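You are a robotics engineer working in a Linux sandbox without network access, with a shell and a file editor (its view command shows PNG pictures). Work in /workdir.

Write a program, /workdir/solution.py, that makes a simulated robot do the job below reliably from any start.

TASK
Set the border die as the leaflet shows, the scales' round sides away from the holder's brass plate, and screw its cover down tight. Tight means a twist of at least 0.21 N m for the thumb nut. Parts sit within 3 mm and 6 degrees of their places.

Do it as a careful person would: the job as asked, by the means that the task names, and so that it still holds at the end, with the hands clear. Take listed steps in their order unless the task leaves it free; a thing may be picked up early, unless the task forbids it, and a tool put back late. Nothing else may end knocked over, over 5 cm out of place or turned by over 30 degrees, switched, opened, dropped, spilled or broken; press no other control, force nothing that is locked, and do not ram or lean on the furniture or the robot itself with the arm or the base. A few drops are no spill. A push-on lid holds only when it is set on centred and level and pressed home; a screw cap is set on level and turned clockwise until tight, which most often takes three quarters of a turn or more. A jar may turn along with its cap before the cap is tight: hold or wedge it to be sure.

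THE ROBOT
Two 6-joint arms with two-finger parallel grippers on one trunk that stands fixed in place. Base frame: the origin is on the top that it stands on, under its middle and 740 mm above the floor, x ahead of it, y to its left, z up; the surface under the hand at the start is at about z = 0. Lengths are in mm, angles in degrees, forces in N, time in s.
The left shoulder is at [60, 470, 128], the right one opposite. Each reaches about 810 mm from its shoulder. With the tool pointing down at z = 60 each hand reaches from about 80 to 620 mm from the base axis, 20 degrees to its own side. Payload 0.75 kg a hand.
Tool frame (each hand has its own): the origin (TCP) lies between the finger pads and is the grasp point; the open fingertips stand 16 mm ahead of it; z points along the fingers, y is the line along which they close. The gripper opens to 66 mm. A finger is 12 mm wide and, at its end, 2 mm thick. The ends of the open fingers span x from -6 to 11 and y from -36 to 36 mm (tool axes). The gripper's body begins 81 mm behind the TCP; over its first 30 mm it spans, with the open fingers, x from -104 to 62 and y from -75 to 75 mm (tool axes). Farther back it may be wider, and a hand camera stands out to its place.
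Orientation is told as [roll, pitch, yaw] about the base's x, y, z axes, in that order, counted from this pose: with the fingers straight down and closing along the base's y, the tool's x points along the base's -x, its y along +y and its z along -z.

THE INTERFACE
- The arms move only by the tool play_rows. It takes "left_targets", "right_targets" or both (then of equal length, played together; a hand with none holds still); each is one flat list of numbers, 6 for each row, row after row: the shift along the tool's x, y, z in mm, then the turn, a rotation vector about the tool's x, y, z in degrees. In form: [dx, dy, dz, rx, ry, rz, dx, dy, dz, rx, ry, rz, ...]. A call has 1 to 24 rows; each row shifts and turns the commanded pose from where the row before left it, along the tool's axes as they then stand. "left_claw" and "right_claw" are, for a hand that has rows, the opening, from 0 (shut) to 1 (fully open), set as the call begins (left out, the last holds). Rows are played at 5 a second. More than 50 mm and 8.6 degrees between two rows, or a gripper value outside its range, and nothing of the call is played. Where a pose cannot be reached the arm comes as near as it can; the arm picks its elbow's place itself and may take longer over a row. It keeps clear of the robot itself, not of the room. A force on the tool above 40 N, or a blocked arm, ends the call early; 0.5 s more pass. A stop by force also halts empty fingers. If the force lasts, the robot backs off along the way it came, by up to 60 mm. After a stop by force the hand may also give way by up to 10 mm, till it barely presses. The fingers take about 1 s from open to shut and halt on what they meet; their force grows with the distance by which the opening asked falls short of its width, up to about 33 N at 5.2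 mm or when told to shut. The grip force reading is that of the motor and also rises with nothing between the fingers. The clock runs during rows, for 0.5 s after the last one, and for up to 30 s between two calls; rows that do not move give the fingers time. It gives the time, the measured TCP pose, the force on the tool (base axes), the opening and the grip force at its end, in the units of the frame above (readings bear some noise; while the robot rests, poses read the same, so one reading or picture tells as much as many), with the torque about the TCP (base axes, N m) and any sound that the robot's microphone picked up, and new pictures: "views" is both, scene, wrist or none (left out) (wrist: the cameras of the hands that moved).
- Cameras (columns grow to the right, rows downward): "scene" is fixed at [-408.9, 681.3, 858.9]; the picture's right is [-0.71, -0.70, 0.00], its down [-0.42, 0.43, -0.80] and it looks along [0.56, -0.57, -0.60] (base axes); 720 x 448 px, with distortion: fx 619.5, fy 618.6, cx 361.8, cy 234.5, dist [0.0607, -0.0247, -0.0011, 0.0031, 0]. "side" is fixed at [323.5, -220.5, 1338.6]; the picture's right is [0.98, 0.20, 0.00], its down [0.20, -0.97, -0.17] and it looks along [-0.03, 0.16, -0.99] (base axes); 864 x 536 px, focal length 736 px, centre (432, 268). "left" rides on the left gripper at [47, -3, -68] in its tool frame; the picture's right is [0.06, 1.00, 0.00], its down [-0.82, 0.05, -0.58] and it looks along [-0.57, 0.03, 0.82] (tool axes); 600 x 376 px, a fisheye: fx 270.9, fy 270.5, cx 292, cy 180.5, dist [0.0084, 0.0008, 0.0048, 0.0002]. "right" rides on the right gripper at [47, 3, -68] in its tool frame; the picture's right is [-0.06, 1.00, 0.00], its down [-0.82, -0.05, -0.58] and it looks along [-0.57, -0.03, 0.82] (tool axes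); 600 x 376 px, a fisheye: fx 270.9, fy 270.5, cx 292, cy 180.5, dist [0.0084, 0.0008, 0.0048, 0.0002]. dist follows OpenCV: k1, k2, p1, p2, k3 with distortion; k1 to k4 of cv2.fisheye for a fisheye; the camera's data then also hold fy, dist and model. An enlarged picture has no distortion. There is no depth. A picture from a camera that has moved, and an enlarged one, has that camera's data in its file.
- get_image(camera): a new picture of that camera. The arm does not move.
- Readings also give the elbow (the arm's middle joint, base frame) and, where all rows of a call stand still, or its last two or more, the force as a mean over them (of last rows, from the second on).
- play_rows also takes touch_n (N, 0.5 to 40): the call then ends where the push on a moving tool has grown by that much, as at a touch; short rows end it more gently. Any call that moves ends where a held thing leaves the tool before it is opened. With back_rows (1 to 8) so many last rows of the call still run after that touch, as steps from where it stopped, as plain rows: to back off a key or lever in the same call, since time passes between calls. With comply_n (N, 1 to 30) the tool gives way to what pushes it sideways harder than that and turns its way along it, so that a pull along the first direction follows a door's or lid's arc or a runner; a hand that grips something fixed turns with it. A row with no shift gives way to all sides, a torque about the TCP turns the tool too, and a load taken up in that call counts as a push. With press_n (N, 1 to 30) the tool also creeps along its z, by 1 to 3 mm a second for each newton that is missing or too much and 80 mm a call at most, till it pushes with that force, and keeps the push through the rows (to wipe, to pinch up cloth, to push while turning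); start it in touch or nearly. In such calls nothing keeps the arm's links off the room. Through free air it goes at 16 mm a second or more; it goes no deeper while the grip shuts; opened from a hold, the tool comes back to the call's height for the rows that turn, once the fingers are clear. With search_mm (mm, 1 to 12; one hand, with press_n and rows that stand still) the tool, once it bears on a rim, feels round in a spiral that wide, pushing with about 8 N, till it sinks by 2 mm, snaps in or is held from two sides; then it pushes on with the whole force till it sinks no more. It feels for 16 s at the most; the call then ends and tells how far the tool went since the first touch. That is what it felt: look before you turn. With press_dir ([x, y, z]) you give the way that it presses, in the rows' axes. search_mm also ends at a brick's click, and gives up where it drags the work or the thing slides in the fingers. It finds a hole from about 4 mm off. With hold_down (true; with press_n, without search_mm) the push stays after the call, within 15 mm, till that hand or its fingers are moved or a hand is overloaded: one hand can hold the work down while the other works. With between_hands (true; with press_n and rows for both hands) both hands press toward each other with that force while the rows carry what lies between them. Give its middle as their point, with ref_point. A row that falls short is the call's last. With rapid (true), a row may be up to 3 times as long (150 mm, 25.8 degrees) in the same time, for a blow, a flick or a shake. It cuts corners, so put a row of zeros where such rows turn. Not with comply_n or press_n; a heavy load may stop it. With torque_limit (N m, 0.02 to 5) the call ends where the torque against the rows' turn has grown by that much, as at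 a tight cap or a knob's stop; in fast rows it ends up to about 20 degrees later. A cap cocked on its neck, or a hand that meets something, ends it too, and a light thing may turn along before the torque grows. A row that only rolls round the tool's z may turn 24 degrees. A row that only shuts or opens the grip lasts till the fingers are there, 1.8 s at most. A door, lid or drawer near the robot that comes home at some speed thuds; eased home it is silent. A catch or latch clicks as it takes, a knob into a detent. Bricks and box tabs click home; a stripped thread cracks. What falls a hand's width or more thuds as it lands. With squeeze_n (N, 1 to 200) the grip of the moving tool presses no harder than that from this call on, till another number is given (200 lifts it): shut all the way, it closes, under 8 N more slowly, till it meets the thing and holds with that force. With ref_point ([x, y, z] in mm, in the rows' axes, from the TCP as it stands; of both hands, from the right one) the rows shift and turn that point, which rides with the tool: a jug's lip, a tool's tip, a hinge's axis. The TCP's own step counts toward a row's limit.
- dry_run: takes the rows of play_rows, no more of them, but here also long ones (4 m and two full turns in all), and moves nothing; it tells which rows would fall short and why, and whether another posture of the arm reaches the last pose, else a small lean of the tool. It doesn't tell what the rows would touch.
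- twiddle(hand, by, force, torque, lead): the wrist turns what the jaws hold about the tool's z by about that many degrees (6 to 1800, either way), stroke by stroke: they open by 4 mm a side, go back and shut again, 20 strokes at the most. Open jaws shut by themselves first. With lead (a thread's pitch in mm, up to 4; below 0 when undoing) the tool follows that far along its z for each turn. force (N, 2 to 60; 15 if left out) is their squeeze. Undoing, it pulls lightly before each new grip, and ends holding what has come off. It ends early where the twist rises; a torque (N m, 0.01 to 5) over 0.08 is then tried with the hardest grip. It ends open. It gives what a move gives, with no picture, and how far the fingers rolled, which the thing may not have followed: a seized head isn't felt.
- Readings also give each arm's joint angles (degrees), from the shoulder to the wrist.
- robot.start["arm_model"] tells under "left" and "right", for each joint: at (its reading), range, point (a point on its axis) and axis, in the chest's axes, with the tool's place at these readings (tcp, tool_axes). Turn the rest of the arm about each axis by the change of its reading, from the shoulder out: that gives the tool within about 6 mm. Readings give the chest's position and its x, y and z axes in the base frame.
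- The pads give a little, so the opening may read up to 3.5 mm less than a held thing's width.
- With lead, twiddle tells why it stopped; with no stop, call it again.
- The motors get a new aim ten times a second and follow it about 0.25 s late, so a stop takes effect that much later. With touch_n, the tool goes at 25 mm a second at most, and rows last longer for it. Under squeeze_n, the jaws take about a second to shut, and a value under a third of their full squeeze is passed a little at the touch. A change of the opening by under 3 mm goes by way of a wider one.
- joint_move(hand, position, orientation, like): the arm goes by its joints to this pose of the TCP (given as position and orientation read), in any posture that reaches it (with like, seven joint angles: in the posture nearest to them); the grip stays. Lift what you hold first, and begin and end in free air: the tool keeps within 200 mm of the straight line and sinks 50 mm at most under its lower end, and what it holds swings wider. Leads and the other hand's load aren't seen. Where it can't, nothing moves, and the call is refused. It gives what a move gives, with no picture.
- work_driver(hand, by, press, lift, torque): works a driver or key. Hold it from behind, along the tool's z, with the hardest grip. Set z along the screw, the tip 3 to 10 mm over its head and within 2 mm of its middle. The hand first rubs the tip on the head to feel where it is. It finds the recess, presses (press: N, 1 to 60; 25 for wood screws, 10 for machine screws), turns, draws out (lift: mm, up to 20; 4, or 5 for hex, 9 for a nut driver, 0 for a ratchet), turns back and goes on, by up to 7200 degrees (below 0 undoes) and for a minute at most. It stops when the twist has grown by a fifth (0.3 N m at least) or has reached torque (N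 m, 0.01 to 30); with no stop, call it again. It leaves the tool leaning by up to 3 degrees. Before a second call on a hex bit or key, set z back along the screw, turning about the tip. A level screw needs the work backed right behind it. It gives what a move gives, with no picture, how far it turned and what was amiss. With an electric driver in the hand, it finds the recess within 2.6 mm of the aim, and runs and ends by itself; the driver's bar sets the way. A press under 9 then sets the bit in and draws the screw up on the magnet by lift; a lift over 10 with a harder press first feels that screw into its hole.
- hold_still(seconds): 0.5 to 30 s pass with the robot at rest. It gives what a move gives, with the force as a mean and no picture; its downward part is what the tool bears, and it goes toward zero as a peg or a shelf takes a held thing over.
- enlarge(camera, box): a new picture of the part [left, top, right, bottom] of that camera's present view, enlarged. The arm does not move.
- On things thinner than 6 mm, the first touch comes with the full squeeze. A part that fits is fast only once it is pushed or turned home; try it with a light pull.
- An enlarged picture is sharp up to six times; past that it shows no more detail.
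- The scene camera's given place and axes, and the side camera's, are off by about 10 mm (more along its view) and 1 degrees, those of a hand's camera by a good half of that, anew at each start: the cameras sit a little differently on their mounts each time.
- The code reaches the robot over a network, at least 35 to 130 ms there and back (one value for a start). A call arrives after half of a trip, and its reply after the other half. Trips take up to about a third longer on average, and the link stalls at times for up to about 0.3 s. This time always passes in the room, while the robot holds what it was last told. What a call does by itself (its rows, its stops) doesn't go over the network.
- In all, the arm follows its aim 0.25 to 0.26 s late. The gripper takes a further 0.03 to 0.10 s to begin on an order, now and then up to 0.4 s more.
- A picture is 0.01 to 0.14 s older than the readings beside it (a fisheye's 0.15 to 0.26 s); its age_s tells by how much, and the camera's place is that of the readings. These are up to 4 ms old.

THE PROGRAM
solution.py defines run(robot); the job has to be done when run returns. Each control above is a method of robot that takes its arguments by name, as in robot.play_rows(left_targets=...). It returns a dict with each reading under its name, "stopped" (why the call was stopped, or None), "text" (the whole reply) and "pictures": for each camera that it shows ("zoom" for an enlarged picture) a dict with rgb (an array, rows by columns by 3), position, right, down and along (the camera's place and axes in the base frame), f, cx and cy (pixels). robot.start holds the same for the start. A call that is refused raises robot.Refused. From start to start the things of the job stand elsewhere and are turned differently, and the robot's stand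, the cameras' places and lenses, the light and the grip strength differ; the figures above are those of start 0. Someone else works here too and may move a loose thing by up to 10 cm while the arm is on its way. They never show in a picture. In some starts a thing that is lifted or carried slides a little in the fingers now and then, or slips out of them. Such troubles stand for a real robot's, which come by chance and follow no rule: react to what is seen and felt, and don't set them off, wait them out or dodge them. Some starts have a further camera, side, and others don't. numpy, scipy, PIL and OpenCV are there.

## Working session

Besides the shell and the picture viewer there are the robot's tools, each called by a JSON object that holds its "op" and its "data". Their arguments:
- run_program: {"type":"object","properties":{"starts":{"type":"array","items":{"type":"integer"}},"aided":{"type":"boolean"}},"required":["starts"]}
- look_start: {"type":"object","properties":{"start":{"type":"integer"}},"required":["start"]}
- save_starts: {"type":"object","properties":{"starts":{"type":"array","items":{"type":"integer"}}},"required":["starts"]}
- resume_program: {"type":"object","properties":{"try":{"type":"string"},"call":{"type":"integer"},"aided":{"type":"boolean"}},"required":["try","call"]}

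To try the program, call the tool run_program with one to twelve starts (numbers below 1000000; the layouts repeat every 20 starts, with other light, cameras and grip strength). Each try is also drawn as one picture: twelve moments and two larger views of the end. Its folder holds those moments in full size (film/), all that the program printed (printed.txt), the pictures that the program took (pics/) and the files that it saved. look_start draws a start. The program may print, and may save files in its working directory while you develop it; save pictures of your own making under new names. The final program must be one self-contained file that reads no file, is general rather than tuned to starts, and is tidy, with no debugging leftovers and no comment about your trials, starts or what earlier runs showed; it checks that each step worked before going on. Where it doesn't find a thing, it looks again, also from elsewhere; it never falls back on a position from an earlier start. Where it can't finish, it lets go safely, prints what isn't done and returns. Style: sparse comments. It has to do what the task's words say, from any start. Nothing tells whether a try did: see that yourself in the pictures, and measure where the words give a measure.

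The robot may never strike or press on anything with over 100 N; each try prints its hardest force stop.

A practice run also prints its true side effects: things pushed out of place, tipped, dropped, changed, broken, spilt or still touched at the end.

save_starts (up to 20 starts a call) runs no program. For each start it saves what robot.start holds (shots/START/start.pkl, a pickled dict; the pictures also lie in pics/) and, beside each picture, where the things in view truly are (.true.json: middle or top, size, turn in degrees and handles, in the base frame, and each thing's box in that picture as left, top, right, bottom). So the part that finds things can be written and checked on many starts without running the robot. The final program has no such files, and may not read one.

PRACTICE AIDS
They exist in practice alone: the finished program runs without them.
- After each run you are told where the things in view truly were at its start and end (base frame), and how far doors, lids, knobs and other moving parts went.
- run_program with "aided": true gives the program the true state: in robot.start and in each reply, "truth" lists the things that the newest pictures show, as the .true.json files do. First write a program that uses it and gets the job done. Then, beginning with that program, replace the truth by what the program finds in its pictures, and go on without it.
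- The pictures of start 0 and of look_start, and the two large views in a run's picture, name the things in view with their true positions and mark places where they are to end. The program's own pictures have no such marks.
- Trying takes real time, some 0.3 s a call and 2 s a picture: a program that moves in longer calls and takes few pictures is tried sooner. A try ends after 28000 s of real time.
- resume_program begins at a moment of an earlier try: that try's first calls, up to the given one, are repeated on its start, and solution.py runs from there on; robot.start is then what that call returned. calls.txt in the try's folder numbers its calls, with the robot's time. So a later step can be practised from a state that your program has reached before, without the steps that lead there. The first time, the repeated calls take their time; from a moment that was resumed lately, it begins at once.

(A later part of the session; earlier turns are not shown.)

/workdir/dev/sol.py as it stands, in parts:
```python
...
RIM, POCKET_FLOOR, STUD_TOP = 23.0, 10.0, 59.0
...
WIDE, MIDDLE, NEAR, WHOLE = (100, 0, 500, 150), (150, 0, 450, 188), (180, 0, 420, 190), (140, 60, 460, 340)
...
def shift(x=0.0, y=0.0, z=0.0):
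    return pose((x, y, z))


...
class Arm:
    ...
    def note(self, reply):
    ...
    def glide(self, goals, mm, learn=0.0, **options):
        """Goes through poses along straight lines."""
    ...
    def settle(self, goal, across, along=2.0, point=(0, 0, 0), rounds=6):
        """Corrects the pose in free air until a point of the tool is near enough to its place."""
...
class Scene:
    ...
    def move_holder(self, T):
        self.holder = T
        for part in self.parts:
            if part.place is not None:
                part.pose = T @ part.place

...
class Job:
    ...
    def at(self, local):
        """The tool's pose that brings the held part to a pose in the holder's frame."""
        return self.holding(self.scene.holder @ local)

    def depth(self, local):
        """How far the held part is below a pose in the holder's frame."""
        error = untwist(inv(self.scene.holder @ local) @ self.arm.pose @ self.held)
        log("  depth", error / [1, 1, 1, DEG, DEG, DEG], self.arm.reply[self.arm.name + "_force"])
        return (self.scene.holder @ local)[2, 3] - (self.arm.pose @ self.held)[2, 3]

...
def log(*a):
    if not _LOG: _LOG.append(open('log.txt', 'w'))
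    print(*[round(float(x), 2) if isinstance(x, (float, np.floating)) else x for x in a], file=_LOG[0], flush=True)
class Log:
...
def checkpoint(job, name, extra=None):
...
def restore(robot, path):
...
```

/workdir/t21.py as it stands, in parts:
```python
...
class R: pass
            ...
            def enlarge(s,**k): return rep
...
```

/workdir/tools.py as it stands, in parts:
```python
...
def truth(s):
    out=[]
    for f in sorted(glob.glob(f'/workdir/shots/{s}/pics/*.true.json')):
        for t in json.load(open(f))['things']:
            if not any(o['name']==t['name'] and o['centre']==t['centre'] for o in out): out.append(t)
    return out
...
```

```bash
cd /workdir && cat src/p5.py && cat dev/hook.py dev/x4.py build.sh lg.sh
```

```text
# ---------------------------------------------------------------- planning

STANDOFF = 52  # how far back along the fingers a grip is looked at and left


class Grip:
    """A pose of the tool in a part's frame, leaning about the line on which the fingers close."""

    def __init__(self, kind, spin, lean, shallow=False):
        height, self.width, depth = {"nut": (19.5, 29.5, 4.5), "cover": (4.5, 37.8, 6.5)}.get(kind, (35, 15.7, 8))
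        depth = 2.5 if shallow else min(depth, 4) if abs(lean) > 15 else depth
        centred = kind == "nut" and lean == 0  # a nut is twirled about the tool's own axis
        self.pose = pose([0, 0, height], rot(spin * DEG * EZ) @ DOWN @ rot(lean * DEG * EY)) @ shift(
            x=0 if centred else -3, z=depth - 16)
        self.lean, self.final = abs(lean), centred if kind == "nut" else abs(lean) <= 15
        self.cost = 1.5 * shallow + 0.5 * (lean != 0)


LEANS = (0, *range(15, 181, 15), *range(-15, -180, -15))
GRIPS = {kind: [Grip(kind, spin, lean) for spin in range(0, 360, 90) for lean in LEANS] for kind in HUES} | {
    "nut": [Grip("nut", spin, lean) for spin in range(0, 360, 30) for lean in (LEANS if spin % 90 == 0 else [0])],
    "cover": [Grip("cover", spin, lean, shallow) for spin in (90, 270) for lean in (0, 15, -15) for shallow in (0, 1)]}


def clearance(solids, points, margins=0.0):
    return min(((planes[:, :3] @ points.T - planes[:, 3:]).max(0) - margins).min() for planes in solids)


class Move:
    def __init__(self, cost, arm=None, grip=None, target=None, final=False):
        self.cost, self.arm, self.grip, self.target, self.final = cost, arm, grip, target, final


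class Planner:
    """Chooses how a part is gripped, and where it is set down if no grip takes it straight to a goal."""

    def __init__(self, scene, arms, part, goals):
        self.scene, self.arms, self.part, self.goals = scene, arms, part, goals
        self.solids, self.grips = scene.obstacles(without=part), GRIPS[part.kind]
        self.points = hand_points(self.grips[0].width + 11)
        self.margins = 0.5 + 0.05 * (16 - self.points[:, 2]).clip(0, 160)
        self.efforts, self.finishes = {}, {}

    def effort(self, arm, tool):
        """How awkward a pose of the open hand is, with the ways to and from it."""
        key = arm.name, np.round(tool[:3] * [20, 20, 20, 1]).astype(int).tobytes()
        if key not in self.efforts:
            self.efforts[key], lean, postures = np.inf, np.arccos(np.clip(-tool[2, 2], -1, 1)) / DEG, []
            for T in (shift(z=STANDOFF) @ tool, tool, tool @ shift(z=-STANDOFF)):
                postures.append(arm.ik(T) if lean < 76 else None)
                if postures[-1] is None:
                    return np.inf
            gap = min(clearance(self.solids, apply(tool @ shift(z=-back), self.points), self.margins) + 0.05 * back
                      for back in (0, 14, 30))
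            if gap > -2.5:
                stretch = max(0, 40 - min(q[2] for q in postures) / DEG) / 12
                roll = max(0, abs(postures[1][5]) / DEG - 150) / 20
                steep = (lean / 25) ** 2 + 0.6 * max(0, lean - 50)
                self.efforts[key] = steep + max(0, 4 - gap) ** 2 / 3 + stretch + roll
        return self.efforts[key]

    def finish(self, arm, grip):
        """The cheapest move to a goal with this grip."""
        if (arm, grip) not in self.finishes:
            moves, holder = [Move(np.inf)], self.scene.holder
            for goal in self.goals * grip.final:
                tool = goal @ grip.pose
                if self.part.kind == "nut":  # the camera, on the tool's x side, should see the holder
                    blind = 1 - unit(holder[:3, 3] - goal[:3, 3]) @ tool[:3, 0]
                elif abs(tool[:3, 1] @ holder[:3, 0]) > 0.9:
                    blind = 0.5 * (tool[:3, 0] @ holder[:3, 1] > 0)
                else:
                    continue
                moves.append(Move(self.effort(arm, tool) + blind, arm, grip, goal, True))
            self.finishes[arm, grip] = min(moves, key=lambda m: m.cost)
        return self.finishes[arm, grip]

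    def onward(self, place):
        """What it will cost to go on from a place where the part is set down."""
        upright = tilt(place) < 0.1
        grips = [(arm, grip) for arm in self.arms for grip in self.grips if (grip.final if upright else grip.lean == 45)]
        return min(self.effort(arm, place @ grip.pose) + grip.cost + (self.finish(arm, grip).cost if upright else 0)
                   for arm, grip in grips if not upright or self.finish(arm, grip).cost < np.inf)

    def spots(self):
        """Free, flat places, the handiest first."""
        ring = corners(np.r_[circle(34, 0, 16), circle(18, 0, 8)], 6, 30)
        points = [np.array([x, y, self.scene.floor(np.array([x, y]))]) for x in range(130, 400, 15)
                  for y in range(-240, 241, 30) if abs(self.scene.outside_board(np.array([x, y]))) > 24]
        points.sort(key=lambda p: norm(p - self.goals[0][:3, 3]) + norm(p - self.part.middle) / 4 + abs(p[1]) / 2)
        return (p for p in points if clearance(self.solids, ring + p) > 3)

    def relay(self, picks, turns):
        best, since = Move(np.inf), 0
        for spot in self.spots():
            for R in turns:
                place = pose(spot - lowest(self.part.shape, R) * EZ * (R[2, 2] < 0.9), R)
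                cost, arm, grip = min(((c + self.effort(a, place @ g.pose), a, g) for c, a, g in picks),
                                      key=lambda m: m[0])
                if cost < best.cost:
                    cost += self.onward(place) + 0.3 * since
                    best = Move(cost, arm, grip, place) if cost < best.cost else best
            since += best.cost < np.inf
            if since > 7:
                break
        return best

    def refuge(self, arm, held):
        """A pose on a free spot at which a part can be let go from its present hold."""
        now = (arm.pose @ held)[:3, :3]
        level_hand = (pose(R=rot(heading(arm.pose @ pose(R=DOWN)) * EZ) @ DOWN) @ held)[:3, :3]
        for turns in (STANDING, [now, level_hand]):
            for spot in self.spots():
                places = [pose(spot - R @ self.part.shape.middle * [1, 1, 0] - lowest(self.part.shape, R) * EZ, R)
                          for R in turns]
                place = min(places, key=lambda T: self.effort(arm, T @ inv(held)) + norm(T[:3, :3] - now))
                if self.effort(arm, place @ inv(held)) < 12:
                    return place
        raise Trouble(f"there is no room to set the {self.part.kind} part down")

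    def best(self):
        part = self.part
        bottom = min(apply(part.pose, part.shape.points), key=lambda p: p[2])
        start = shift(z=np.clip(self.scene.floor(bottom) - bottom[2], 0, 6)) @ part.pose
        picks = []
        for arm in self.arms:
            for grip in self.grips:
                cost = self.effort(arm, start @ grip.pose) + grip.cost
                if cost < np.inf:
                    way = untwist(inv(arm.pose) @ start @ grip.pose @ shift(z=-STANDOFF))
                    picks.append((cost + 1.2 * (norm(way[:3]) > 30 or norm(way[3:]) > 14 * DEG), arm, grip))
        picks.sort(key=lambda p: p[0])
        if not picks or not any(self.finish(a, g).cost < np.inf for a in self.arms for g in self.grips):
            raise Trouble(f"no way was found to grip or set the {part.kind} part")
        cost, arm, grip = min(((c + self.finish(a, g).cost, a, g) for c, a, g in picks), key=lambda m: m[0])
        moves = [Move(cost, arm, grip, self.finish(arm, grip).target, True)]
        if cost > 9 and part.kind != "cover":
            moves.append(self.relay([p for p in picks if p[2].lean <= 75][:8] or picks[:1], STANDING))
            moves[-1].cost += 5
            if min(m.cost for m in moves) > 25 and tilt(part.pose) > 0.3:
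                moves.append(self.relay(picks[:4], LYING[part.kind == "nut"]))
                moves[-1].cost += 18
        move = min(moves, key=lambda m: m.cost)
        if move.cost == np.inf:
            raise Trouble(f"no way was found to bring the {part.kind} part to its place")
        return move


STANDING = rests([0], range(0, 360, 30), [0])
LYING = [rests([lean], range(0, 360, 45), range(0, 360, 90)) for lean in (90, 70)]


import pickle as _pickle, time as _time
np.set_printoptions(precision=2, suppress=True, linewidth=200)
_LOG = []
def log(*a):
    if not _LOG: _LOG.append(open('log.txt', 'w'))
    print(*[round(float(x), 2) if isinstance(x, (float, np.floating)) else x for x in a], file=_LOG[0], flush=True)
class Log:
    def __init__(s, robot):
        s.r = robot; s.start = robot.start; s.Refused = robot.Refused; s.f = open('log.pkl', 'wb'); s.n = 0; s.put('start', {}, robot.start)
    def put(s, n, kw, r):
        r = dict(r)
        if 'pictures' in r: r['pictures'] = {c: {k: (v if k != 'rgb' else cv2.imencode('.png', v, [cv2.IMWRITE_PNG_COMPRESSION, 1])[1]) for k, v in p.items()} for c, p in r['pictures'].items()}
        _pickle.dump((n, kw, r), s.f); s.f.flush()
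    def __getattr__(s, n):
        def f(**kw):
            r = getattr(s.r, n)(**kw); s.n += 1; s.put(n, kw, r)
            if n == 'enlarge': log('  [pic %d]' % s.n)
            if r.get('stopped'): log('  [%d stopped: %s]' % (s.n, r['stopped']))
            return r
        return f
def keep(name, obj):
    with open(name + '.pkl', 'ab') as f: _pickle.dump(obj, f)
def vdump(v): return (cv2.imencode('.png', v.rgb)[1], v.f, v.centre, v.pose, np.packbits(v.free), v.arm.name, v.read, v.arm.mount, v.arm.width)
def vload(d):
    rgb = cv2.imdecode(d[0], 1); v = View(rgb, d[1], d[2], d[3], np.unpackbits(d[4])[:rgb.shape[0] * rgb.shape[1]].reshape(rgb.shape[:2])); v.hand, v.read, v.mount, v.width = d[5:]; return v
def checkpoint(job, name, extra=None):
    r = job.robot; job.robot = None
    for a in job.arms: a.robot = None; a.reply = {k: v for k, v in a.reply.items() if k not in ('pictures', 'truth')}
    import sys as _sys, types as _types
    m = _sys.modules.setdefault(Job.__module__, _types.ModuleType('x')); m.__dict__.update({k: globals()[k] for k in ('Job', 'Arm', 'Scene', 'Part', 'Shape')})
    with open('ck_%s_%d.pkl' % (name, r.n), 'wb') as f: _pickle.dump((job, extra), f)
    job.robot = r
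    for a in job.arms: a.robot = r
    log('== checkpoint', name, r.n, 'cpu', _time.process_time())
def restore(robot, path):
    import glob as _glob
    class U(_pickle.Unpickler):
        def find_class(s, m, n): return globals()[n] if n in ('Job', 'Arm', 'Scene', 'Part', 'Shape') else super().find_class(m, n)
    job, extra = U(open(_glob.glob('/workdir/runs/' + path)[0], 'rb')).load(); job.robot = robot
    for a in job.arms: a.robot = robot
    for p in job.scene.parts: p.shape = SHAPES[p.kind]
    return job, extra
def run(robot):
    robot=Log(robot); job=Job(robot); job.prepare(); checkpoint(job,'ready')
    steps=[(job.set_die,k) for k in range(6)]+[(job.set_cover,)]+[(job.set_nut,k) for k in range(2)]
    try:
        for k,s in enumerate(steps):
            job.attempt(*s); checkpoint(job,'step%d'%k)
    except SystemExit: pass
#!/bin/bash
# build.sh [experiment file]: joins the parts into solution.py
cd /workdir; cat src/p?.py dev/hook.py > dev/sol.py; cat dev/sol.py $1 > solution.py; python3 -m py_compile solution.py
#!/bin/bash
# lg.sh RUN [grep -v pattern]
cat /workdir/runs/$1*/log.txt | grep -v "${2:-settle\|\[pic\|  go \|  track}" | sed 's/  */ /g; s/\[ /[/g; s/ \]/]/g; s/; the commanded pose is now the measured one//g; s/stopped in row//g' | cut -c1-${3:-230}
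```

```bash
cd /workdir && cat src/p6.py
```

```text
# ---------------------------------------------------------------- the job

class Job:
    def __init__(self, robot):
        self.robot, self.scene, self.sightings = robot, Scene(), []
        self.arms = [Arm(robot, "left"), Arm(robot, "right")]
        self.out = list(self.arms)  # the arms that are not parked
        self.arm, self.part, self.held = self.arms[0], None, None  # the working arm, its load and its hold on it

    # ------------------------------------------------------------ getting about

    def travel(self, arm, goal, claw=None):
        for other in [a for a in self.out if a is not arm]:
            self.park(other)
        self.arm, self.out = arm, [arm]
        self.go(arm, goal, claw)

    def park(self, arm):
        self.go(arm, arm.ik(pose([290, 420 * arm.side, 270], DOWN)), claw=66)
        self.out = [a for a in self.out if a is not arm]

    def go(self, arm, goal, claw=None):
        """Takes the lowest way to a posture that keeps the hand and its load clear of all things."""
        if goal is None:
            raise Trouble("a pose is out of reach")
        if not arm.synced:
            arm.sync()
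        points, solids = hand_points(max(arm.width, claw or 0)), self.scene.obstacles(without=self.part)
        if self.part:
            points = np.r_[points, apply(self.held, self.part.shape.table[::3, :3])]

        def gap(q):
            return clearance(solids, apply(arm.fk(q), points))

        def shortfall(path):
            legs = list(zip([arm.q, *path], path))
            wanted = min(gap(arm.q), 20) - 2, 18, min(gap(goal), 20) - 2
            return max(min(wanted[0] + 60 * t * (k > 0) + 99 * (k > 1), wanted[1],
                           wanted[2] + 60 * (1 - t) * (k < len(legs) - 1) + 99 * (k < len(legs) - 2))
                       - gap(a + (b - a) * t) for k, (a, b) in enumerate(legs)
                       for t in np.linspace(0, 1, int(abs(b - a).max() / (4 * DEG)) + 3)[1:])

        ends = [(q, apply(arm.fk(q), points)[:, 2].min()) for q in (arm.q, goal)]
        heights = [0] * int(norm(arm.fk(goal)[:2, 3] - arm.pose[:2, 3]) < 30) + [76, 92, 110, 140, 180]
        paths = [[arm.raised(q, height - z) for q, z in ends] + [goal] for height in heights]
        paths += [[p[0], arm.ik(pose([230, 250 * arm.side, 240], DOWN)), *p[1:]] for p in paths[-5::2]]
        path = next((p for p in paths if shortfall(p) <= 0), None) or min(paths, key=shortfall)
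        log("  go", arm.name, [i for i, p in enumerate(paths) if p is path], shortfall(path), arm.fk(goal)[:3, 3])
        if arm.follow(path, 25 if self.part else 35, claw=claw):
            raise Trouble("the arm met something on its way")

    def vantage(self, arm, point, distance, yaw=0.0, lean=(0, 0)):
        """Joint angles from which the camera sees a point just above the fingertips."""
        outward, solids = unit((point - arm.pivots[1]) * [1, 1, 0]), self.scene.obstacles()
        ways = [(extra, spin) for extra in (0, 8, 16, 24, 32) for spin in (0, 20, -20, 45, -45, 90, -90, 180)]
        for extra, spin in sorted(ways, key=lambda w: w[0] + abs(w[1]) / 2):
            R = rot(np.cross(outward, EZ) * extra * DEG) @ rot([*lean, 0]) @ rot((yaw + spin * DEG) * EZ) @ DOWN
            T = pose(point - R @ (arm.mount[:3, 3] + [-0.03 * distance, 0, distance]), R)
            q = arm.ik(T)
            if q is not None and clearance(solids, apply(T, hand_points(66))) > 15:
                return q
        return None

    def look_from(self, arm, q, box=WIDE):
        self.travel(arm, q, claw=66)
        return arm.picture(box)

    # ------------------------------------------------------------ calibration

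    def find_mount(self, arm):
        """Where the camera really sits, from its view of the open fingers."""
        view, fingers = arm.picture(WHOLE, masked=False), finger_shape(arm.width)
        given = inv(arm.given_mount)
        tries = sorted((view.slide(fingers, shift(z=z) @ given, 70) for z in range(-18, 19, 2)), key=lambda s: -s[0])
        fits = [view.fit(fingers, T, spread(8, 0.6), expected=given) for _, T in tries[:3]]
        T, quality, _ = max(fits, key=lambda f: f[1])
        log("mount", arm.name, quality, inv(T)[:3, 3])
        if quality > 0.7:
            arm.mount = arm.finger_mount = inv(T)
        return quality > 0.7

    def calibrate_arm(self, arm):
        scene, mounted, seen = self.scene, False, None
        for x, y in ((300, 70), (320, 0), (240, 140), (380, 180), (220, 0), (300, 260)):
            self.travel(arm, self.vantage(arm, np.array([x, y * arm.side, 30]), 250), claw=66)
            mounted = mounted or self.find_mount(arm)
            view = arm.picture(WIDE)
            seen = scene.search_holder(view) if mounted else None
            if seen:
                break
        if not seen:
            raise Trouble("the holder was not found")
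        board = view.colour(apply(seen[0], [[x, y, 0] for x in (-60, -45, 45, 60) for y in range(-110, 111, 20)]))
        arm.gains = BOARD_COLOUR / board / (BOARD_COLOUR / board).max()
        if scene.holder is None:
            scene.holder = level(view.pose @ seen[0])
        self.sight(view, seen)
        for y, distance, yaw, lean in ((20, 200, 25, (0, 0)), (30, 160, -50, (0, 14)), (40, 150, -10, (-16, -12)),
                                       (10, 190, 60, (10, -18)), (30, 150, 95, (0, 0))):
            point = apply(scene.holder, [0, y * arm.side, RIM])
            q = self.vantage(arm, point, distance, yaw * DEG, np.array(lean) * [arm.side, 1] * DEG)
            if q is not None:
                view = self.look_from(arm, q, WIDE if distance < 170 else MIDDLE)
                self.sight(view, scene.track_holder(view, 30) or scene.search_holder(view))

    def sight(self, view, seen):
        if seen:
            self.sightings.append((view.arm, view.read, *seen))
            self.scene.holder = calibrate(self.arms, self.sightings, self.scene.holder)

    # ------------------------------------------------------------ finding the parts

    def survey(self):
        """Looks the bench over until all loose parts are found, or no view is left."""
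        scene, views = self.scene, []
        for spots, distance, yaw in ((((390, 70), (215, 70), (215, 240), (405, 240)), 270, 0),
                                     (((440, 130), (300, 30), (150, 30), (140, 200), (300, 330), (460, 350)), 230, 30),
                                     (((450, 40), (330, 160), (130, 120), (130, 340), (300, 450)), 230, -40)):
            for arm in sorted(self.arms, key=lambda a: a not in self.out):
                for x, y in spots:
                    point = np.array([x, y * arm.side + np.clip(scene.holder[1, 3], -70, 70), 20])
                    q = self.vantage(arm, point, distance, yaw * arm.side * DEG)
                    if q is not None:
                        views.append(self.look_from(arm, q))
                        keep("survey", vdump(views[-1]))
            self.locate_holder(min(views, key=lambda v: norm(v.project(scene.holder[:3, 3]) - [300, 200])), strict=False)
            if scene.board is None:
                scene.map_out(views)
            missing = scene.take_stock(views)
            if not missing:
                return
            log("missing", missing)
        if scene.ghosts:
            scene.ghosts = []
            scene.take_stock(views)

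    def locate_holder(self, view, strict=True):
        """The holder's pose as this view has it."""
        seen = self.scene.track_holder(view, 12) or self.scene.search_holder(view)
        if seen:
            log("  holder", untwist(inv(self.scene.holder) @ view.pose @ seen[0]) / [1, 1, 1, DEG, DEG, DEG])
            self.scene.move_holder(level(view.pose @ seen[0]))
        elif strict:
            raise Trouble("the holder is not where it was")
        return self.scene.holder

    def look_at(self, arm, part):
        """Takes a close look at a loose part and corrects its pose."""
        scene = self.scene
        found = scene.find(arm.picture(WIDE if part.kind == "cover" else MIDDLE), part.kind, part.middle)
        found = [p for p in found if p.quality > LEAST.get(part.kind, 0.7) - 0.1 and not any(
            norm(p.middle - other.middle) < min(15, norm(p.middle - part.middle)) for other in scene.parts)]
        if not found:
            scene.ghosts.append((part.kind, part.middle))
            raise Trouble(f"the {part.kind} part is not where it was")
        best = max(found, key=lambda p: p.quality - norm(p.middle - part.middle) / 300)
        log("  look", part.kind, best.quality, best.middle - part.middle, tilt(best.pose) / DEG, heading(best.pose) / DEG)
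        part.pose = best.pose

    # ------------------------------------------------------------ handling

    def in_hand(self, part, held, view=None):
        """The part's pose in the tool's frame, as the camera sees it now; None if it is not there."""
        arm, fits = self.arm, []
        view = view or arm.picture(WIDE if part.kind == "cover" else NEAR)
        scale = view.f / apply(inv(arm.mount) @ held, part.shape.middle)[2]
        for lean in (0, 7, -7, 15, -15, 25, -25):
            start = inv(arm.mount) @ shift(3, 0, 9) @ turn(lean * DEG * EY) @ shift(-3, 0, -9) @ held
            _, T = view.slide(part.shape, start, int(4 * scale))
            T, quality, _ = view.fit(part.shape, T, spread(3, 4), np.r_[reaches(scale), 1])
            if part.kind in HUES:
                quality = np.sqrt(quality * view.paint(part.kind, T))
                T = shift(*-0.015 * apply(T, part.shape.middle)) @ T  # shiny, rounded edges show a die too small
            fits.append((quality - abs(lean) / 300, T))
            if quality > (0.85 if part.kind in HUES else 0.72):
                break
        quality, T = max(fits, key=lambda f: f[0])
        log("  held", quality, len(fits), untwist(arm.mount @ T @ inv(held)) / [1, 1, 1, DEG, DEG, DEG])
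        return arm.mount @ T if quality > (0.6 if part.kind in HUES else 0.45) else None

    def check_hold(self, view=None):
        arm, part = self.arm, self.part
        held = self.in_hand(part, self.held, view) if self.gripping() else None
        if held is None:
            raise Trouble(f"the {part.kind} part does not sit in the fingers as it should")
        self.held, part.pose = held, arm.pose @ held

    def gripping(self):
        return self.part and self.arm.width > GRIPS[self.part.kind][0].width - 5

    def approach(self, part, goals):
        """Plans a move and brings the hand to its standoff, looking and planning anew until the two agree."""
        for looks in range(5):
            move = Planner(self.scene, self.arms, part, goals).best()
            log("plan", part.kind, move.arm.name, move.cost, move.grip.lean, move.final, move.target[:3, 3], tilt(move.target) / DEG)
            standoff = part.pose @ move.grip.pose @ shift(z=-STANDOFF)
            way = untwist(inv(move.arm.pose) @ standoff)
            if looks and norm(way[:3]) < 35 and norm(way[3:]) < 20 * DEG:
                return move
            self.travel(move.arm, move.arm.ik(standoff), claw=move.grip.width + 24)
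            self.look_at(move.arm, part)
        raise Trouble(f"the {part.kind} part looks different from every side")

    def pick(self, part, grip):
        arm, tool = self.arm, part.pose @ grip.pose
        arm.glide([tool @ shift(z=-32)], 12, 0.5, claw=grip.width + 13)
        arm.settle(tool @ shift(z=-32), 2.0, 3.0)
        arm.glide([tool], 8, 0.5, touch_n=8)
        if norm(arm.pose[:3, 3] - tool[:3, 3]) > 7:
            raise Trouble("the fingers met something on the way to a part")
        for _ in range(2):
            arm.settle(tool, 0.7 if grip.final and part.kind == "nut" else 1.5, 1.5)
            held = self.in_hand(part, inv(arm.pose) @ part.pose)
            if held is None:
                raise Trouble(f"the {part.kind} part is not between the fingers")
            error = apply(arm.pose @ held, part.shape.middle) - part.middle
            part.pose = shift(*error) @ part.pose
            tool = part.pose @ grip.pose
            if norm(error) < 1.5:
                break
        arm.grip(0)
        log("  grip", arm.width, arm.reply[arm.name + "_gripper_force"])
        if not -4.5 < arm.width - grip.width < 3:
            raise Trouble(f"the {part.kind} part was not gripped squarely")
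        self.part, self.held = part, inv(arm.pose) @ part.pose
        self.held[1, 3] -= apply(self.held, grip.pose[:3, 3])[1]
        arm.glide([shift(z=30) @ arm.pose], 10, 1.0)
        self.check_hold()

    def release(self, room=14):
        arm, self.part = self.arm, None
        arm.grip(min(arm.width + room, 66))
        self.back_off(arm.pose @ shift(z=-STANDOFF + 4))

    def back_off(self, goal):
        arm = self.arm
        if arm.solve(goal, arm.q) is None:
            arm.follow([arm.raised(arm.q, 40)], 10, 0.0)
        else:
            arm.glide([goal], 10)

    def holding(self, where):
        """The tool's pose that brings the held part to a pose."""
        return where @ inv(self.held)

    def set_down(self, target):
        arm, part = self.arm, self.part
        self.travel(arm, arm.ik(self.holding(shift(z=28) @ target)))
        held = self.in_hand(part, self.held) if self.gripping() else None
        self.held = self.held if held is None else held
        arm.glide([self.holding(shift(z=8) @ target)], 8, 0.5)
        arm.settle(self.holding(shift(z=8) @ target), 3.0, 2.0)
        arm.glide([self.holding(shift(z=-3) @ target)], 3)
        log("  down", untwist(inv(target) @ arm.pose @ self.held) / [1, 1, 1, DEG, DEG, DEG])
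        part.pose = Part(part.kind, arm.pose @ self.held, 1).pose
        self.release()

    def put_away(self):
        """Frees the working hand: what it still holds is set down on a free spot."""
        arm = self.arm
        if not self.gripping():
            self.release(0 if arm.width > 20 else 14)
            return
        self.back_off(shift(z=max(5, 80 - self.part.middle[2])) @ arm.pose)
        self.set_down(Planner(self.scene, self.arms, self.part, [arm.pose @ self.held]).refuge(arm, self.held))

    def fetch(self, kind, place, turns):
        """Picks up a part with a grip that can take it to its place; returns that place, turned to suit."""
        scene = self.scene
        goals = [scene.holder @ place @ turn(a * DEG * EZ) for a in turns]
        loose = [p for p in scene.parts if p.kind == kind and p.place is None]
        if not loose:
            raise Trouble(f"no {kind} part was found")
        part = min(loose, key=lambda p: norm(p.middle - goals[0][:3, 3]))
        for _ in range(5):
            move = self.approach(part, goals)
            self.pick(part, move.grip)
            if move.final:
                return inv(scene.holder) @ move.target
            self.set_down(move.target)
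        raise Trouble(f"the {kind} part could not be stood up within reach")

    # ------------------------------------------------------------ assembling

    def at(self, local):
        """The tool's pose that brings the held part to a pose in the holder's frame."""
        return self.holding(self.scene.holder @ local)

    def depth(self, local):
        """How far the held part is below a pose in the holder's frame."""
        error = untwist(inv(self.scene.holder @ local) @ self.arm.pose @ self.held)
        log("  depth", error / [1, 1, 1, DEG, DEG, DEG], self.arm.reply[self.arm.name + "_force"])
        return (self.scene.holder @ local)[2, 3] - (self.arm.pose @ self.held)[2, 3]

    def hover(self, local):
        """Takes the held part to a pose over the holder, and measures both anew."""
        arm, scene = self.arm, self.scene
        for _ in range(3):
            before = scene.holder
            if self.at(local)[2, 2] > -np.cos(38 * DEG):
                raise Trouble(f"the {self.part.kind} part has turned in the fingers")
            self.travel(arm, arm.ik(self.at(local)))
            view = arm.picture(WIDE)
            self.check_hold(view if self.part.kind == "cover" else None)
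            self.locate_holder(view)
            if norm(apply(scene.holder, local[:3, 3]) - apply(before, local[:3, 3])) < 8:
                return
        raise Trouble("the holder does not stay in its place")

    def slip_in(self, place, corner):
        """Sinks one corner of a leaning die into the pocket, slides it into the pocket's corner and stands it up."""
        arm, floor = self.arm, RIM - POCKET_FLOOR

        def leaning(beyond, depth, lean):
            return (shift(*place[:3, 3] + (10 + beyond) * corner + (floor - depth) * EZ)
                    @ turn(np.cross(EZ, corner) * lean * DEG) @ pose(-10 * corner, place[:3, :3]))

        self.hover(leaning(-3.5, -8, 11))
        arm.settle(self.at(leaning(-3.5, -4, 11)), 1.5, 2.0, self.held[:3, 3], 4)
        arm.glide([self.at(leaning(-3.5, 3.5, 11))], 3)
        self.depth(leaning(0, 0, 11))
        arm.glide([self.at(leaning(4, 5, 11))], 1.5)
        self.depth(leaning(0, 0, 11))
        arm.glide([self.at(leaning(3, 8, 9)), self.at(leaning(1.5, 10.5, 5))], 2)
        if self.depth(leaning(0, 8, 5)) > 0:
            arm.glide([self.at(leaning(0.5, floor, 1.5)), self.at(leaning(0, floor + 2.5, 0))], 2)
            if self.depth(place) > -2.5:
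                return True
        arm.glide([shift(z=self.depth(place) + floor + 8) @ arm.pose], 6)
        return False

    def feel_on(self, top, swing):
        """Slides the held part lightly round on the studs' tops until it sinks over them."""
        arm = self.arm
        arm.settle(self.at(shift(z=3) @ top), 0.7, 1.5, self.held[:3, 3], 6)
        for reach in (0, 2.5, 4):
            self.circle(top, [2.5] * (40 if reach else 1), reach, swing)
            arm.glide([self.at(shift(z=-8) @ top)], 2)
            if self.depth(top) > 5.5:
                return True
            arm.glide([self.at(shift(z=2) @ top)], 4)
        arm.glide([self.at(shift(z=10) @ top)], 6)
        return False

    def circle(self, top, depths, reach, swing):
        """Moves the held part along a spiral that widens and closes again, swinging it a little too."""
        t = (np.arange(len(depths)) + 1) / len(depths)
        self.arm.glide([self.at(shift(r * np.cos(k * 0.6), r * np.sin(k * 0.6), -depth) @ top
                                @ turn(swing * r * np.sin(k * 0.95) * EZ))
                        for k, (r, depth) in enumerate(zip(reach * np.minimum(t / 0.85, (1 - t) / 0.15), depths))], 4)

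    def leave(self, place, room=14):
        """Lets the part go at its place, and checks by sight that it sits there."""
        part, scene = self.part, self.scene
        part.place, part.pose = place, scene.holder @ place
        self.release(room)
        view = self.arm.picture(WIDE)
        self.locate_holder(view)
        if not self.sits(view, part):
            part.place = None
            raise Trouble(f"the {part.kind} part does not sit in its place")

    def sits(self, view, part):
        expected, others = inv(view.pose) @ part.pose, self.scene.occluders(view, part.middle, part.kind)
        _, T = view.slide(part.shape, expected, 5, others)
        T, quality, _ = view.fit(part.shape, T, spread(2, 2), others=others)
        error = untwist(inv(expected) @ T)
        paint = view.paint(part.kind, T, others) if part.kind in HUES else 1
        log("SITS", part.kind, quality, error / [1, 1, 1, DEG, DEG, DEG], paint)
        return True

    def set_die(self, pocket):
        kind = ORDER[pocket]
        place = self.fetch(kind, shift(0, POCKETS[pocket], POCKET_FLOOR), [0] if kind == "red" else range(0, 360, 90))
        lean = -self.at(place)[:3, 2] + 0.1 * unit(self.at(place)[:3, 3] - self.arm.pivots[1])
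        ways = sorted(corners(square(2), 0), key=lambda corner: lean @ self.scene.holder[:3, :3] @ corner)
        if not any(self.slip_in(place, ways[k]) for k in (0, 1, 0, 2)):
            raise Trouble(f"the {kind} die did not go into its pocket")
        self.leave(place)

    def set_cover(self):
        place = self.fetch("cover", shift(z=POCKET_FLOOR + SHOULDER), (0, 180))
        top = shift(z=STUD_TOP - place[2, 3]) @ place
        checkpoint(self, "cover", place)
        for _ in range(3):
            self.hover(shift(-48, 0, 10) @ top)
            self.arm.glide([self.at(shift(z=8) @ top)], 10, 0.5)
            if self.feel_on(top, 0.25 * DEG):
                break
        else:
            raise Trouble("the cover did not go onto the studs")
        self.circle(top, np.linspace(8, STUD_TOP - place[2, 3] + 2, 12), 1.0, 0.25 * DEG)
        self.depth(place)
        self.in_hand(self.part, self.held)
        self.leave(place)

    def set_nut(self, stud):
        place = self.fetch("nut", shift(0, STUDS[stud], POCKET_FLOOR + SHOULDER + COVER_TOP), range(0, 360, 30))
        arm, top = self.arm, shift(z=STUD_TOP - place[2, 3]) @ place
        self.hover(shift(z=9) @ top)
        log("  nut in hand", untwist(self.held @ turn(np.pi * EY)) / [1, 1, 1, DEG, DEG, DEG])
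        checkpoint(self, "nut%d" % stud, place)
        raise SystemExit

    def prepare(self):
        for arm in self.arms:
            self.park(arm)
            arm.measure_friction()
        for arm in self.arms:
            self.calibrate_arm(arm)
        log("calibrated", [a.offset / DEG for a in self.arms], self.scene.holder[:3, 3])
        self.survey()

    def attempt(self, step, *arguments):
        for tries_left in range(5, -1, -1):
            try:
                return step(*arguments)
            except Trouble as trouble:
                log("TROUBLE", trouble)
                if not tries_left:
                    raise
            self.put_away()
            self.survey()
```

```bash
cd /workdir && ls runs | tail -8 && ls runs/016_start24 | head -30 && cat tools.py calls.py show.py && ./lg.sh 016_start24 | tail -40
```

```text
010_start4
011_start24
012_start24
013_start24
014_start24
015_start24
016_start24
016_start7
calls.txt
ck_cover_220.pkl
ck_nut0_249.pkl
ck_ready_58.pkl
ck_step0_87.pkl
ck_step1_118.pkl
ck_step2_144.pkl
ck_step3_167.pkl
ck_step4_188.pkl
ck_step5_211.pkl
ck_step6_236.pkl
film
film.png
log.pkl
log.txt
pics
printed.txt
solution.py
survey.pkl
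import pickle, json, glob, numpy as np, cv2
def load(s): return pickle.load(open(f'/workdir/shots/{s}/start.pkl','rb'))
def truth(s):
    out=[]
    for f in sorted(glob.glob(f'/workdir/shots/{s}/pics/*.true.json')):
        for t in json.load(open(f))['things']:
            if not any(o['name']==t['name'] and o['centre']==t['centre'] for o in out): out.append(t)
    return out
def save(name,rgb): cv2.imwrite('/workdir/v/'+name, np.ascontiguousarray(rgb[...,::-1]) if rgb.ndim==3 else rgb)
def tile(ims,n):
    h=max(i.shape[0] for i in ims); w=max(i.shape[1] for i in ims)
    rows=(len(ims)+n-1)//n
    o=np.zeros((rows*h,n*w,3),np.uint8)
    for k,i in enumerate(ims):
        if i.ndim==2: i=np.dstack([i]*3)
        o[k//n*h:k//n*h+i.shape[0],k%n*w:k%n*w+i.shape[1]]=i
    return o
import sys; sys.path.insert(0,'/workdir/dev')
from base import readlog
def pics(run):
    return [(i,c,p) for i,(n,kw,r) in enumerate(readlog(run)) for c,p in r.get('pictures',{}).items()]
def lab(im,t):
    im=im.copy(); cv2.putText(im,str(t),(4,16),0,.5,(255,255,0),1,cv2.LINE_AA); return im
def overlay(v,items,centre=None,half=40,k=5):
    """items: (shape, T in the camera frame)"""
    im=v.rgb
    if centre is None: x0=y0=0; im=cv2.resize(im,None,fx=k,fy=k,interpolation=cv2.INTER_CUBIC)
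    else:
        x0,y0=(np.array(centre)-half).astype(int); M=np.array([[1,0,-x0],[0,1,-y0]],float)
        im=cv2.resize(cv2.warpAffine(im,M,(2*half,2*half)),None,fx=k,fy=k,interpolation=cv2.INTER_CUBIC)
    for S,T in items:
        t=v.samples(S,T); u=v.pixel(t[:,:3]@T[:3,:3].T+T[:3,3])
        for p in (u-[x0,y0]+.5)*k: cv2.circle(im,(int(p[0]),int(p[1])),1,(0,255,255),-1)
    return im
import sys; from tools import *
run=glob.glob('runs/'+sys.argv[1]+'*')[0]; a,b=int(sys.argv[2]),int(sys.argv[3]); only=sys.argv[4] if len(sys.argv)>4 else None
last=0
for i,(nm,kw,r) in enumerate(readlog(run)):
    t=r.get('t',last)
    if a<=i<=b and (only is None or only in kw or only==nm):
        h='right' if 'right_targets' in kw or kw.get('hand')=='right' or kw.get('camera')=='right' else 'left'
        extra=[l for l in r.get('text','').split('\n') if not l.startswith(('left_','right_','chest','t:','truth','left joints','right joints'))]
        print(i,nm,round(t-last,1),{k:v for k,v in kw.items() if 'targets' not in k and k not in('position','orientation','like','press_dir','hand','camera')},r.get(h+'_position'),r.get(h+'_orientation'),r.get(h+'_force'),r.get(h+'_width'),' '.join(extra)[:230] if nm!='enlarge' else '')
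    last=t
import sys; from tools import *
run=glob.glob('runs/'+sys.argv[1]+'*')[0]; want=[int(x) for x in sys.argv[2].split(',')]; n=int(sys.argv[3]) if len(sys.argv)>3 else 3
sc=float(sys.argv[4]) if len(sys.argv)>4 else 1
ims=[]
for i,(nm,kw,r) in enumerate(readlog(run)):
    if i in want:
        for c,p in r.get('pictures',{}).items(): ims.append(lab(cv2.resize(p['rgb'],None,fx=sc,fy=sc,interpolation=cv2.INTER_AREA),i))
save('s.png',tile(ims,n))
plan red right 1.2 0 True [294.39 -33.12 21.92] 0.0
 look red 0.99 [-1.01 0.66 -0.07] 0.0 -144.3
plan red right 0.0 0 True [294.39 -33.12 21.92] 0.0
 held 0.86 1 [-0.32 -0.01 -0.65 -0.34 0.98 -0.53]
 grip 15.1 32.7
 held 0.93 1 [0.66 -0.01 -0.65 0.19 -0.47 -0.43]
 held 0.85 1 [0.52 0.01 -0.68 -0.68 -0.21 0.35]
 holder [0.15 0.17 -0.15 0.03 -0.34 0.05]
 depth [3.5 4.56 -2.84 0.2 -0.09 0.16] [0.1, 1.9, -1.2]
 depth [-1.22 -1.33 -3.8 0.51 -0.37 0.11] [2.8, 3.7, -1.3]
 depth [-0.43 -0.56 -0.33 0.3 -0.26 0.02] [-1.6, -4.0, -1.4]
 depth [-0.59 -0.54 1.83 0.28 -0. -0.01] [-4.3, -7.0, 1.9]
 holder [0.23 -0.35 0.21 -0.21 -0.51 -0.06]
SITS red 0.85 [0.03 0.05 -0.1 -0.58 -0.01 0.23] 1.0
== checkpoint step5 211 cpu 28.36
plan cover left 1.29 0 True [294.6 31.7 44.99] 0.0
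 look cover 0.95 [-0.39 -1.04 0.86] 0.0 0.22
plan cover left 0.09 0 True [294.6 31.7 44.99] 0.0
 held 0.85 1 [0.05 0.48 -0.42 2.84 0.01 0.06]
 grip 37.7 32.8
 held 0.89 1 [0.34 0.21 0.22 2.54 0.7 -0.11]
== checkpoint cover 220 cpu 29.86
 held 0.86 1 [5.14 -0.44 3.52 -7.81 0.31 -0.09]
 holder [0.19 -0.56 -1.76 1.47 -0.13 0.73]
 depth [-1.74 -3.73 -9.28 -0.61 -0.01 -0.1] [0.0, 0.0, -2.9]
 depth [-1.27 -3.14 5.55 -0.61 -0.28 -0.39] [-4.0, 4.3, 5.6]
 held 0.65 7 [4.72 0.17 3.1 3.68 -0.19 0.09]
 holder [2.37 3.34 -9.14 0.61 0.48 -0.08]
SITS cover 0.88 [-2.64 1.77 6.87 -0.02 -1.08 -0.36] 1
== checkpoint step6 236 cpu 30.41
plan nut left 1.28 0 True [295.75 132.52 43.08] 0.0
 look nut 0.55 [1.22 -0.72 1.71] 0.0 0.0
plan nut left 0.08 0 True [295.75 132.52 43.08] 0.0
 held 0.58 7 [-0.97 0.3 -0.57 -0.65 0.84 -0.22]
 grip 29.0 33.0
 held 0.68 7 [0.22 -0.29 -0.7 -0.96 1.73 0.01]
 held 0.72 4 [-0.04 0.04 0.13 0.2 -0.26 -0.16]
 holder [-0.88 1.86 0.26 2.27 0.02 -0.37]
 nut in hand [0.65 0.29 29.95 -0.56 1.9 29.77]
== checkpoint nut0 249 cpu 32.03
```

```bash
cd /workdir && python3 calls.py 016_start24 236 249 && python3 show.py 016_start24 236,239,246,248,249 2 0.9; python3 - <<'E'
from tools import *
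for t in truth(4): 
    print(t)
E
```

```text
236 enlarge 0.0 {'box': [100, 0, 500, 150]} None None None None 
237 play_rows 4.3 {'left_claw': 0.8106060606060606} [354.6, 212.1, 89.1] [-0.5, 2.5, 33.2] [3.6, -3.0, -0.8] 53.6 
238 enlarge 0.0 {'box': [150, 0, 450, 188]} None None None None 
239 play_rows 3.0 {'left_claw': 0.6439393939393939} [353.6, 213.2, 74.5] [-0.5, 2.5, 33.0] [0.1, 0.5, 0.2] 42.6 
240 play_rows 3.1 {'touch_n': 8} [354.6, 213.4, 41.7] [-0.4, 2.2, 33.4] [-2.7, 3.3, -0.3] 42.6 
241 play_rows 1.8 {} [354.8, 212.7, 41.0] [-0.5, 2.1, 33.2] [-2.1, 1.8, -0.5] 42.6 
242 play_rows 1.7 {} [354.5, 212.2, 41.1] [-0.5, 2.1, 33.1] [-0.5, -0.1, 0.1] 42.6 
243 enlarge 0.0 {'box': [180, 0, 420, 190]} None None None None 
244 play_rows 1.6 {'left_claw': 0.0} [354.9, 211.2, 41.1] [-0.7, 2.1, 33.1] [1.5, -1.6, 0.7] 29.0 
245 play_rows 3.0 {} [353.8, 211.3, 69.5] [-0.6, 2.3, 33.0] [-0.7, 1.1, -1.7] 29.0 
246 enlarge 0.0 {'box': [180, 0, 420, 190]} None None None None 
247 play_rows 4.6 {} [291.6, 132.2, 100.2] [1.2, -0.7, 92.8] [-2.2, 4.2, -1.2] 29.0 
248 enlarge 0.0 {'box': [100, 0, 500, 150]} None None None None 
249 enlarge 0.0 {'box': [180, 0, 420, 190]} None None None None 
{'name': 'red scale die', 'centre': [211.0, -77.0, 35.0], 'size': [20.0, 20.0, 46.0], 'yaw': 126.0, 'tilt': 0, 'foot_top_z': [12.0, 58.0], 'box': [99, -84, 166, -28]}
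{'name': 'blue ring die', 'centre': [351.0, 136.0, 35.0], 'size': [20.0, 20.0, 46.0], 'yaw': -7.0, 'tilt': 0, 'foot_top_z': [12.0, 58.0], 'box': [333, 56, 366, 85]}
{'name': 'green star die', 'centre': [436.0, -185.0, 35.0], 'size': [20.0, 20.0, 46.0], 'yaw': 121.0, 'tilt': 0, 'foot_top_z': [12.0, 58.0], 'box': [73, 131, 105, 165]}
{'name': 'yellow diamond die', 'centre': [214.0, 217.0, 35.0], 'size': [20.0, 20.0, 46.0], 'yaw': 103.0, 'tilt': 0, 'foot_top_z': [12.0, 58.0], 'box': [411, -66, 468, -21]}
{'name': 'blue ring die', 'centre': [328.0, -188.0, 35.0], 'size': [20.0, 20.0, 46.0], 'yaw': 164.0, 'tilt': 0, 'foot_top_z': [12.0, 58.0], 'box': [44, 51, 85, 85]}
{'name': 'red scale die', 'centre': [241.0, 171.0, 35.0], 'size': [20.0, 20.0, 46.0], 'yaw': 68.0, 'tilt': 0, 'foot_top_z': [12.0, 58.0], 'box': [370, -49, 421, -11]}
{'name': 'slotted cover', 'centre': [402.0, 30.0, 25.0], 'size': [228.0, 38.0, 9.0], 'yaw': -90.0, 'tilt': 0, 'foot_top_z': [20.0, 29.0], 'box': [143, 92, 353, 135]}
{'name': 'thumb nut', 'centre': [355.0, 210.0, 25.0], 'size': [30.0, 30.0, 26.0], 'yaw': -145.0, 'tilt': 0, 'foot_top_z': [12.0, 38.0], 'box': [397, 65, 429, 97]}
{'name': 'thumb nut', 'centre': [454.0, -258.0, 13.0], 'size': [30.0, 30.0, 26.0], 'yaw': 102.0, 'tilt': 0, 'foot_top_z': [0.0, 26.0], 'box': [53, 144, 74, 166]}
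{'name': 'die holder', 'centre': [294.0, 30.0, 42.0], 'size': [232.0, 50.0, 59.0], 'yaw': -90.0, 'tilt': 0, 'foot_top_z': [12.0, 71.0], 'box': [115, -16, 374, 57]}
{'name': 'cream work board', 'centre': [320.0, 30.0, 10.0], 'size': [560.0, 240.0, 20.0], 'yaw': -90.0, 'tilt': 0, 'foot_top_z': [0.0, 20.0], 'box': [-13, -56, 533, 157]}
{'name': 'tumbler', 'centre': [306.0, -413.0, 29.0], 'size': [49.0, 47.0, 58.0], 'yaw': -90.0, 'tilt': 0, 'foot_top_z': [0.0, 58.0]}
{'name': 'tumbler', 'centre': [306.0, -332.0, 29.0], 'size': [49.0, 47.0, 58.0], 'yaw': -90.0, 'tilt': 0, 'foot_top_z': [0.0, 58.0], 'box': [-15, 41, 27, 98]}
{'name': 'border die leaflet', 'centre': [575.0, 73.0, 133.0], 'size': [420.0, 193.0, 265.0], 'yaw': -93.0, 'tilt': 0, 'foot_top_z': [0.0, 265.0], 'box': [89, 160, 470, 394]}
{'name': 'tumbler', 'centre': [306.0, -494.0, 29.0], 'size': [49.0, 47.0, 58.0], 'yaw': -90.0, 'tilt': 0, 'foot_top_z': [0.0, 58.0]}
{'name': 'tumbler', 'centre': [225.0, -413.0, 29.0], 'size': [49.0, 47.0, 58.0], 'yaw': -90.0, 'tilt': 0, 'foot_top_z': [0.0, 58.0]}
```

View /workdir/v/s.png

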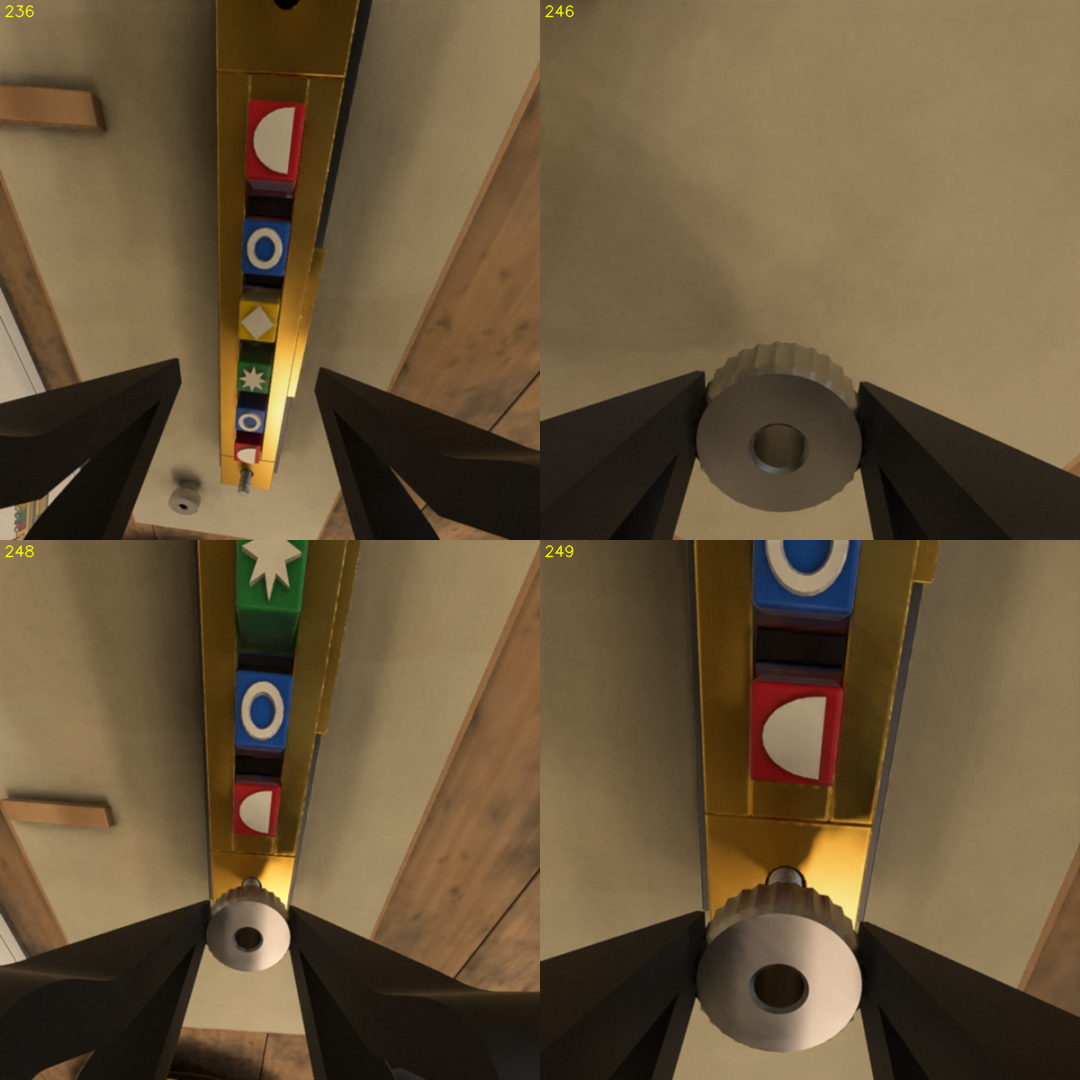

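```bash
cd /workdir && cat > dev/x8.py <<'E'
def tn(r):
    return [(t['centre'],t['yaw'],t['tilt']) for t in r.get('truth',[]) if t['name'] in('thumb nut','die holder','slotted cover') and abs(t['centre'][0]-294)<30]
def run(robot):
    robot=Log(robot); robot.n=249
    job,place=restore(robot,'016_start24/ck_nut0_249.pkl')
    j5,_=restore(robot,'016_start24/ck_step5_211.pkl')
    job.scene.move_holder(j5.scene.holder)
    arm=job.arm; arm.note(robot.start); top=shift(z=STUD_TOP-place[2,3])@place
    def see():
        r=robot.enlarge(camera=arm.name,box=list(NEAR)); log('   truth',tn(r))
    arm.settle(job.at(shift(z=3)@top),0.5,1.5,job.held[:3,3],6); job.depth(top); see()
    for d in (1,3,5,8):
        arm.glide([job.at(shift(z=-d)@top)],2); job.depth(top); see()
    checkpoint(job,'on',place)
    for by in (180,360,720):
        r=robot.twiddle(hand=arm.name,by=by,force=15,lead=1.25,torque=0.3); arm.note(r); job.depth(top)
        log(r['t'],[l for l in r['text'].split('\n') if not l.startswith(('right_','chest','truth','left_elbow'))][:14]); see()
E
./build.sh dev/x8.py
```

```text
(no output)
```

{"op": "resume_program", "data": {"try": "016_start24", "call": 249, "aided": true}}

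```text
start 24: the program ran to its end; ended at 647 s after 18 calls; force stops 0; side effects: none; picture: runs/017_start24/film.png
truly, at the start (base frame, mm): red scale die middle [211.0, -77.0, 35.0], turned 126.0 degrees; blue ring die middle [351.0, 136.0, 35.0], turned -7.0 degrees; green star die middle [436.0, -185.0, 35.0], turned 121.0 degrees; yellow diamond die middle [214.0, 217.0, 35.0], turned 103.0 degrees; blue ring die middle [328.0, -188.0, 35.0], turned 164.0 degrees; red scale die middle [241.0, 171.0, 35.0], turned 68.0 degrees; slotted cover middle [402.0, 30.0, 25.0], turned -90.0 degrees; thumb nut middle [355.0, 210.0, 25.0], turned -145.0 degrees; thumb nut middle [454.0, -258.0, 13.0], turned 102.0 degrees; die holder middle [294.0, 30.0, 42.0], turned -90.0 degrees; cream work board middle [320.0, 30.0, 10.0], turned -90.0 degrees; tumbler middle [306.0, -332.0, 29.0], turned -90.0 degrees; tumbler middle [225.0, -332.0, 29.0], turned -90.0 degrees; border die leaflet middle [575.0, 73.0, 133.0], turned -93.0 degrees; tumbler middle [306.0, -413.0, 29.0], turned -90.0 degrees; tumbler middle [225.0, -413.0, 29.0], turned -90.0 degrees
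truly, at the end (base frame, mm): red scale die middle [295.0, -34.0, 45.0], turned -90.0 degrees; blue ring die middle [295.0, 70.0, 45.0], turned 0.0 degrees; green star die middle [295.0, 43.0, 45.0], turned 90.0 degrees; yellow diamond die middle [295.0, 17.0, 45.0], turned -180.0 degrees; blue ring die middle [295.0, -8.0, 45.0], turned -180.0 degrees; red scale die middle [295.0, 95.0, 45.0], turned -90.0 degrees; slotted cover middle [295.0, 31.0, 49.0], turned -90.0 degrees; thumb nut middle [295.0, 128.0, 70.0], turned -132.0 degrees; thumb nut middle [454.0, -258.0, 13.0], turned 102.0 degrees; die holder middle [294.0, 30.0, 42.0], turned -90.0 degrees; cream work board middle [320.0, 30.0, 10.0], turned -90.0 degrees; tumbler middle [306.0, -413.0, 29.0], turned -90.0 degrees; tumbler middle [225.0, -413.0, 29.0], turned -90.0 degrees; tumbler middle [306.0, -494.0, 29.0], turned -90.0 degrees; tumbler middle [306.0, -332.0, 29.0], turned -90.0 degrees; tumbler middle [225.0, -494.0, 29.0], turned -90.0 degrees
```

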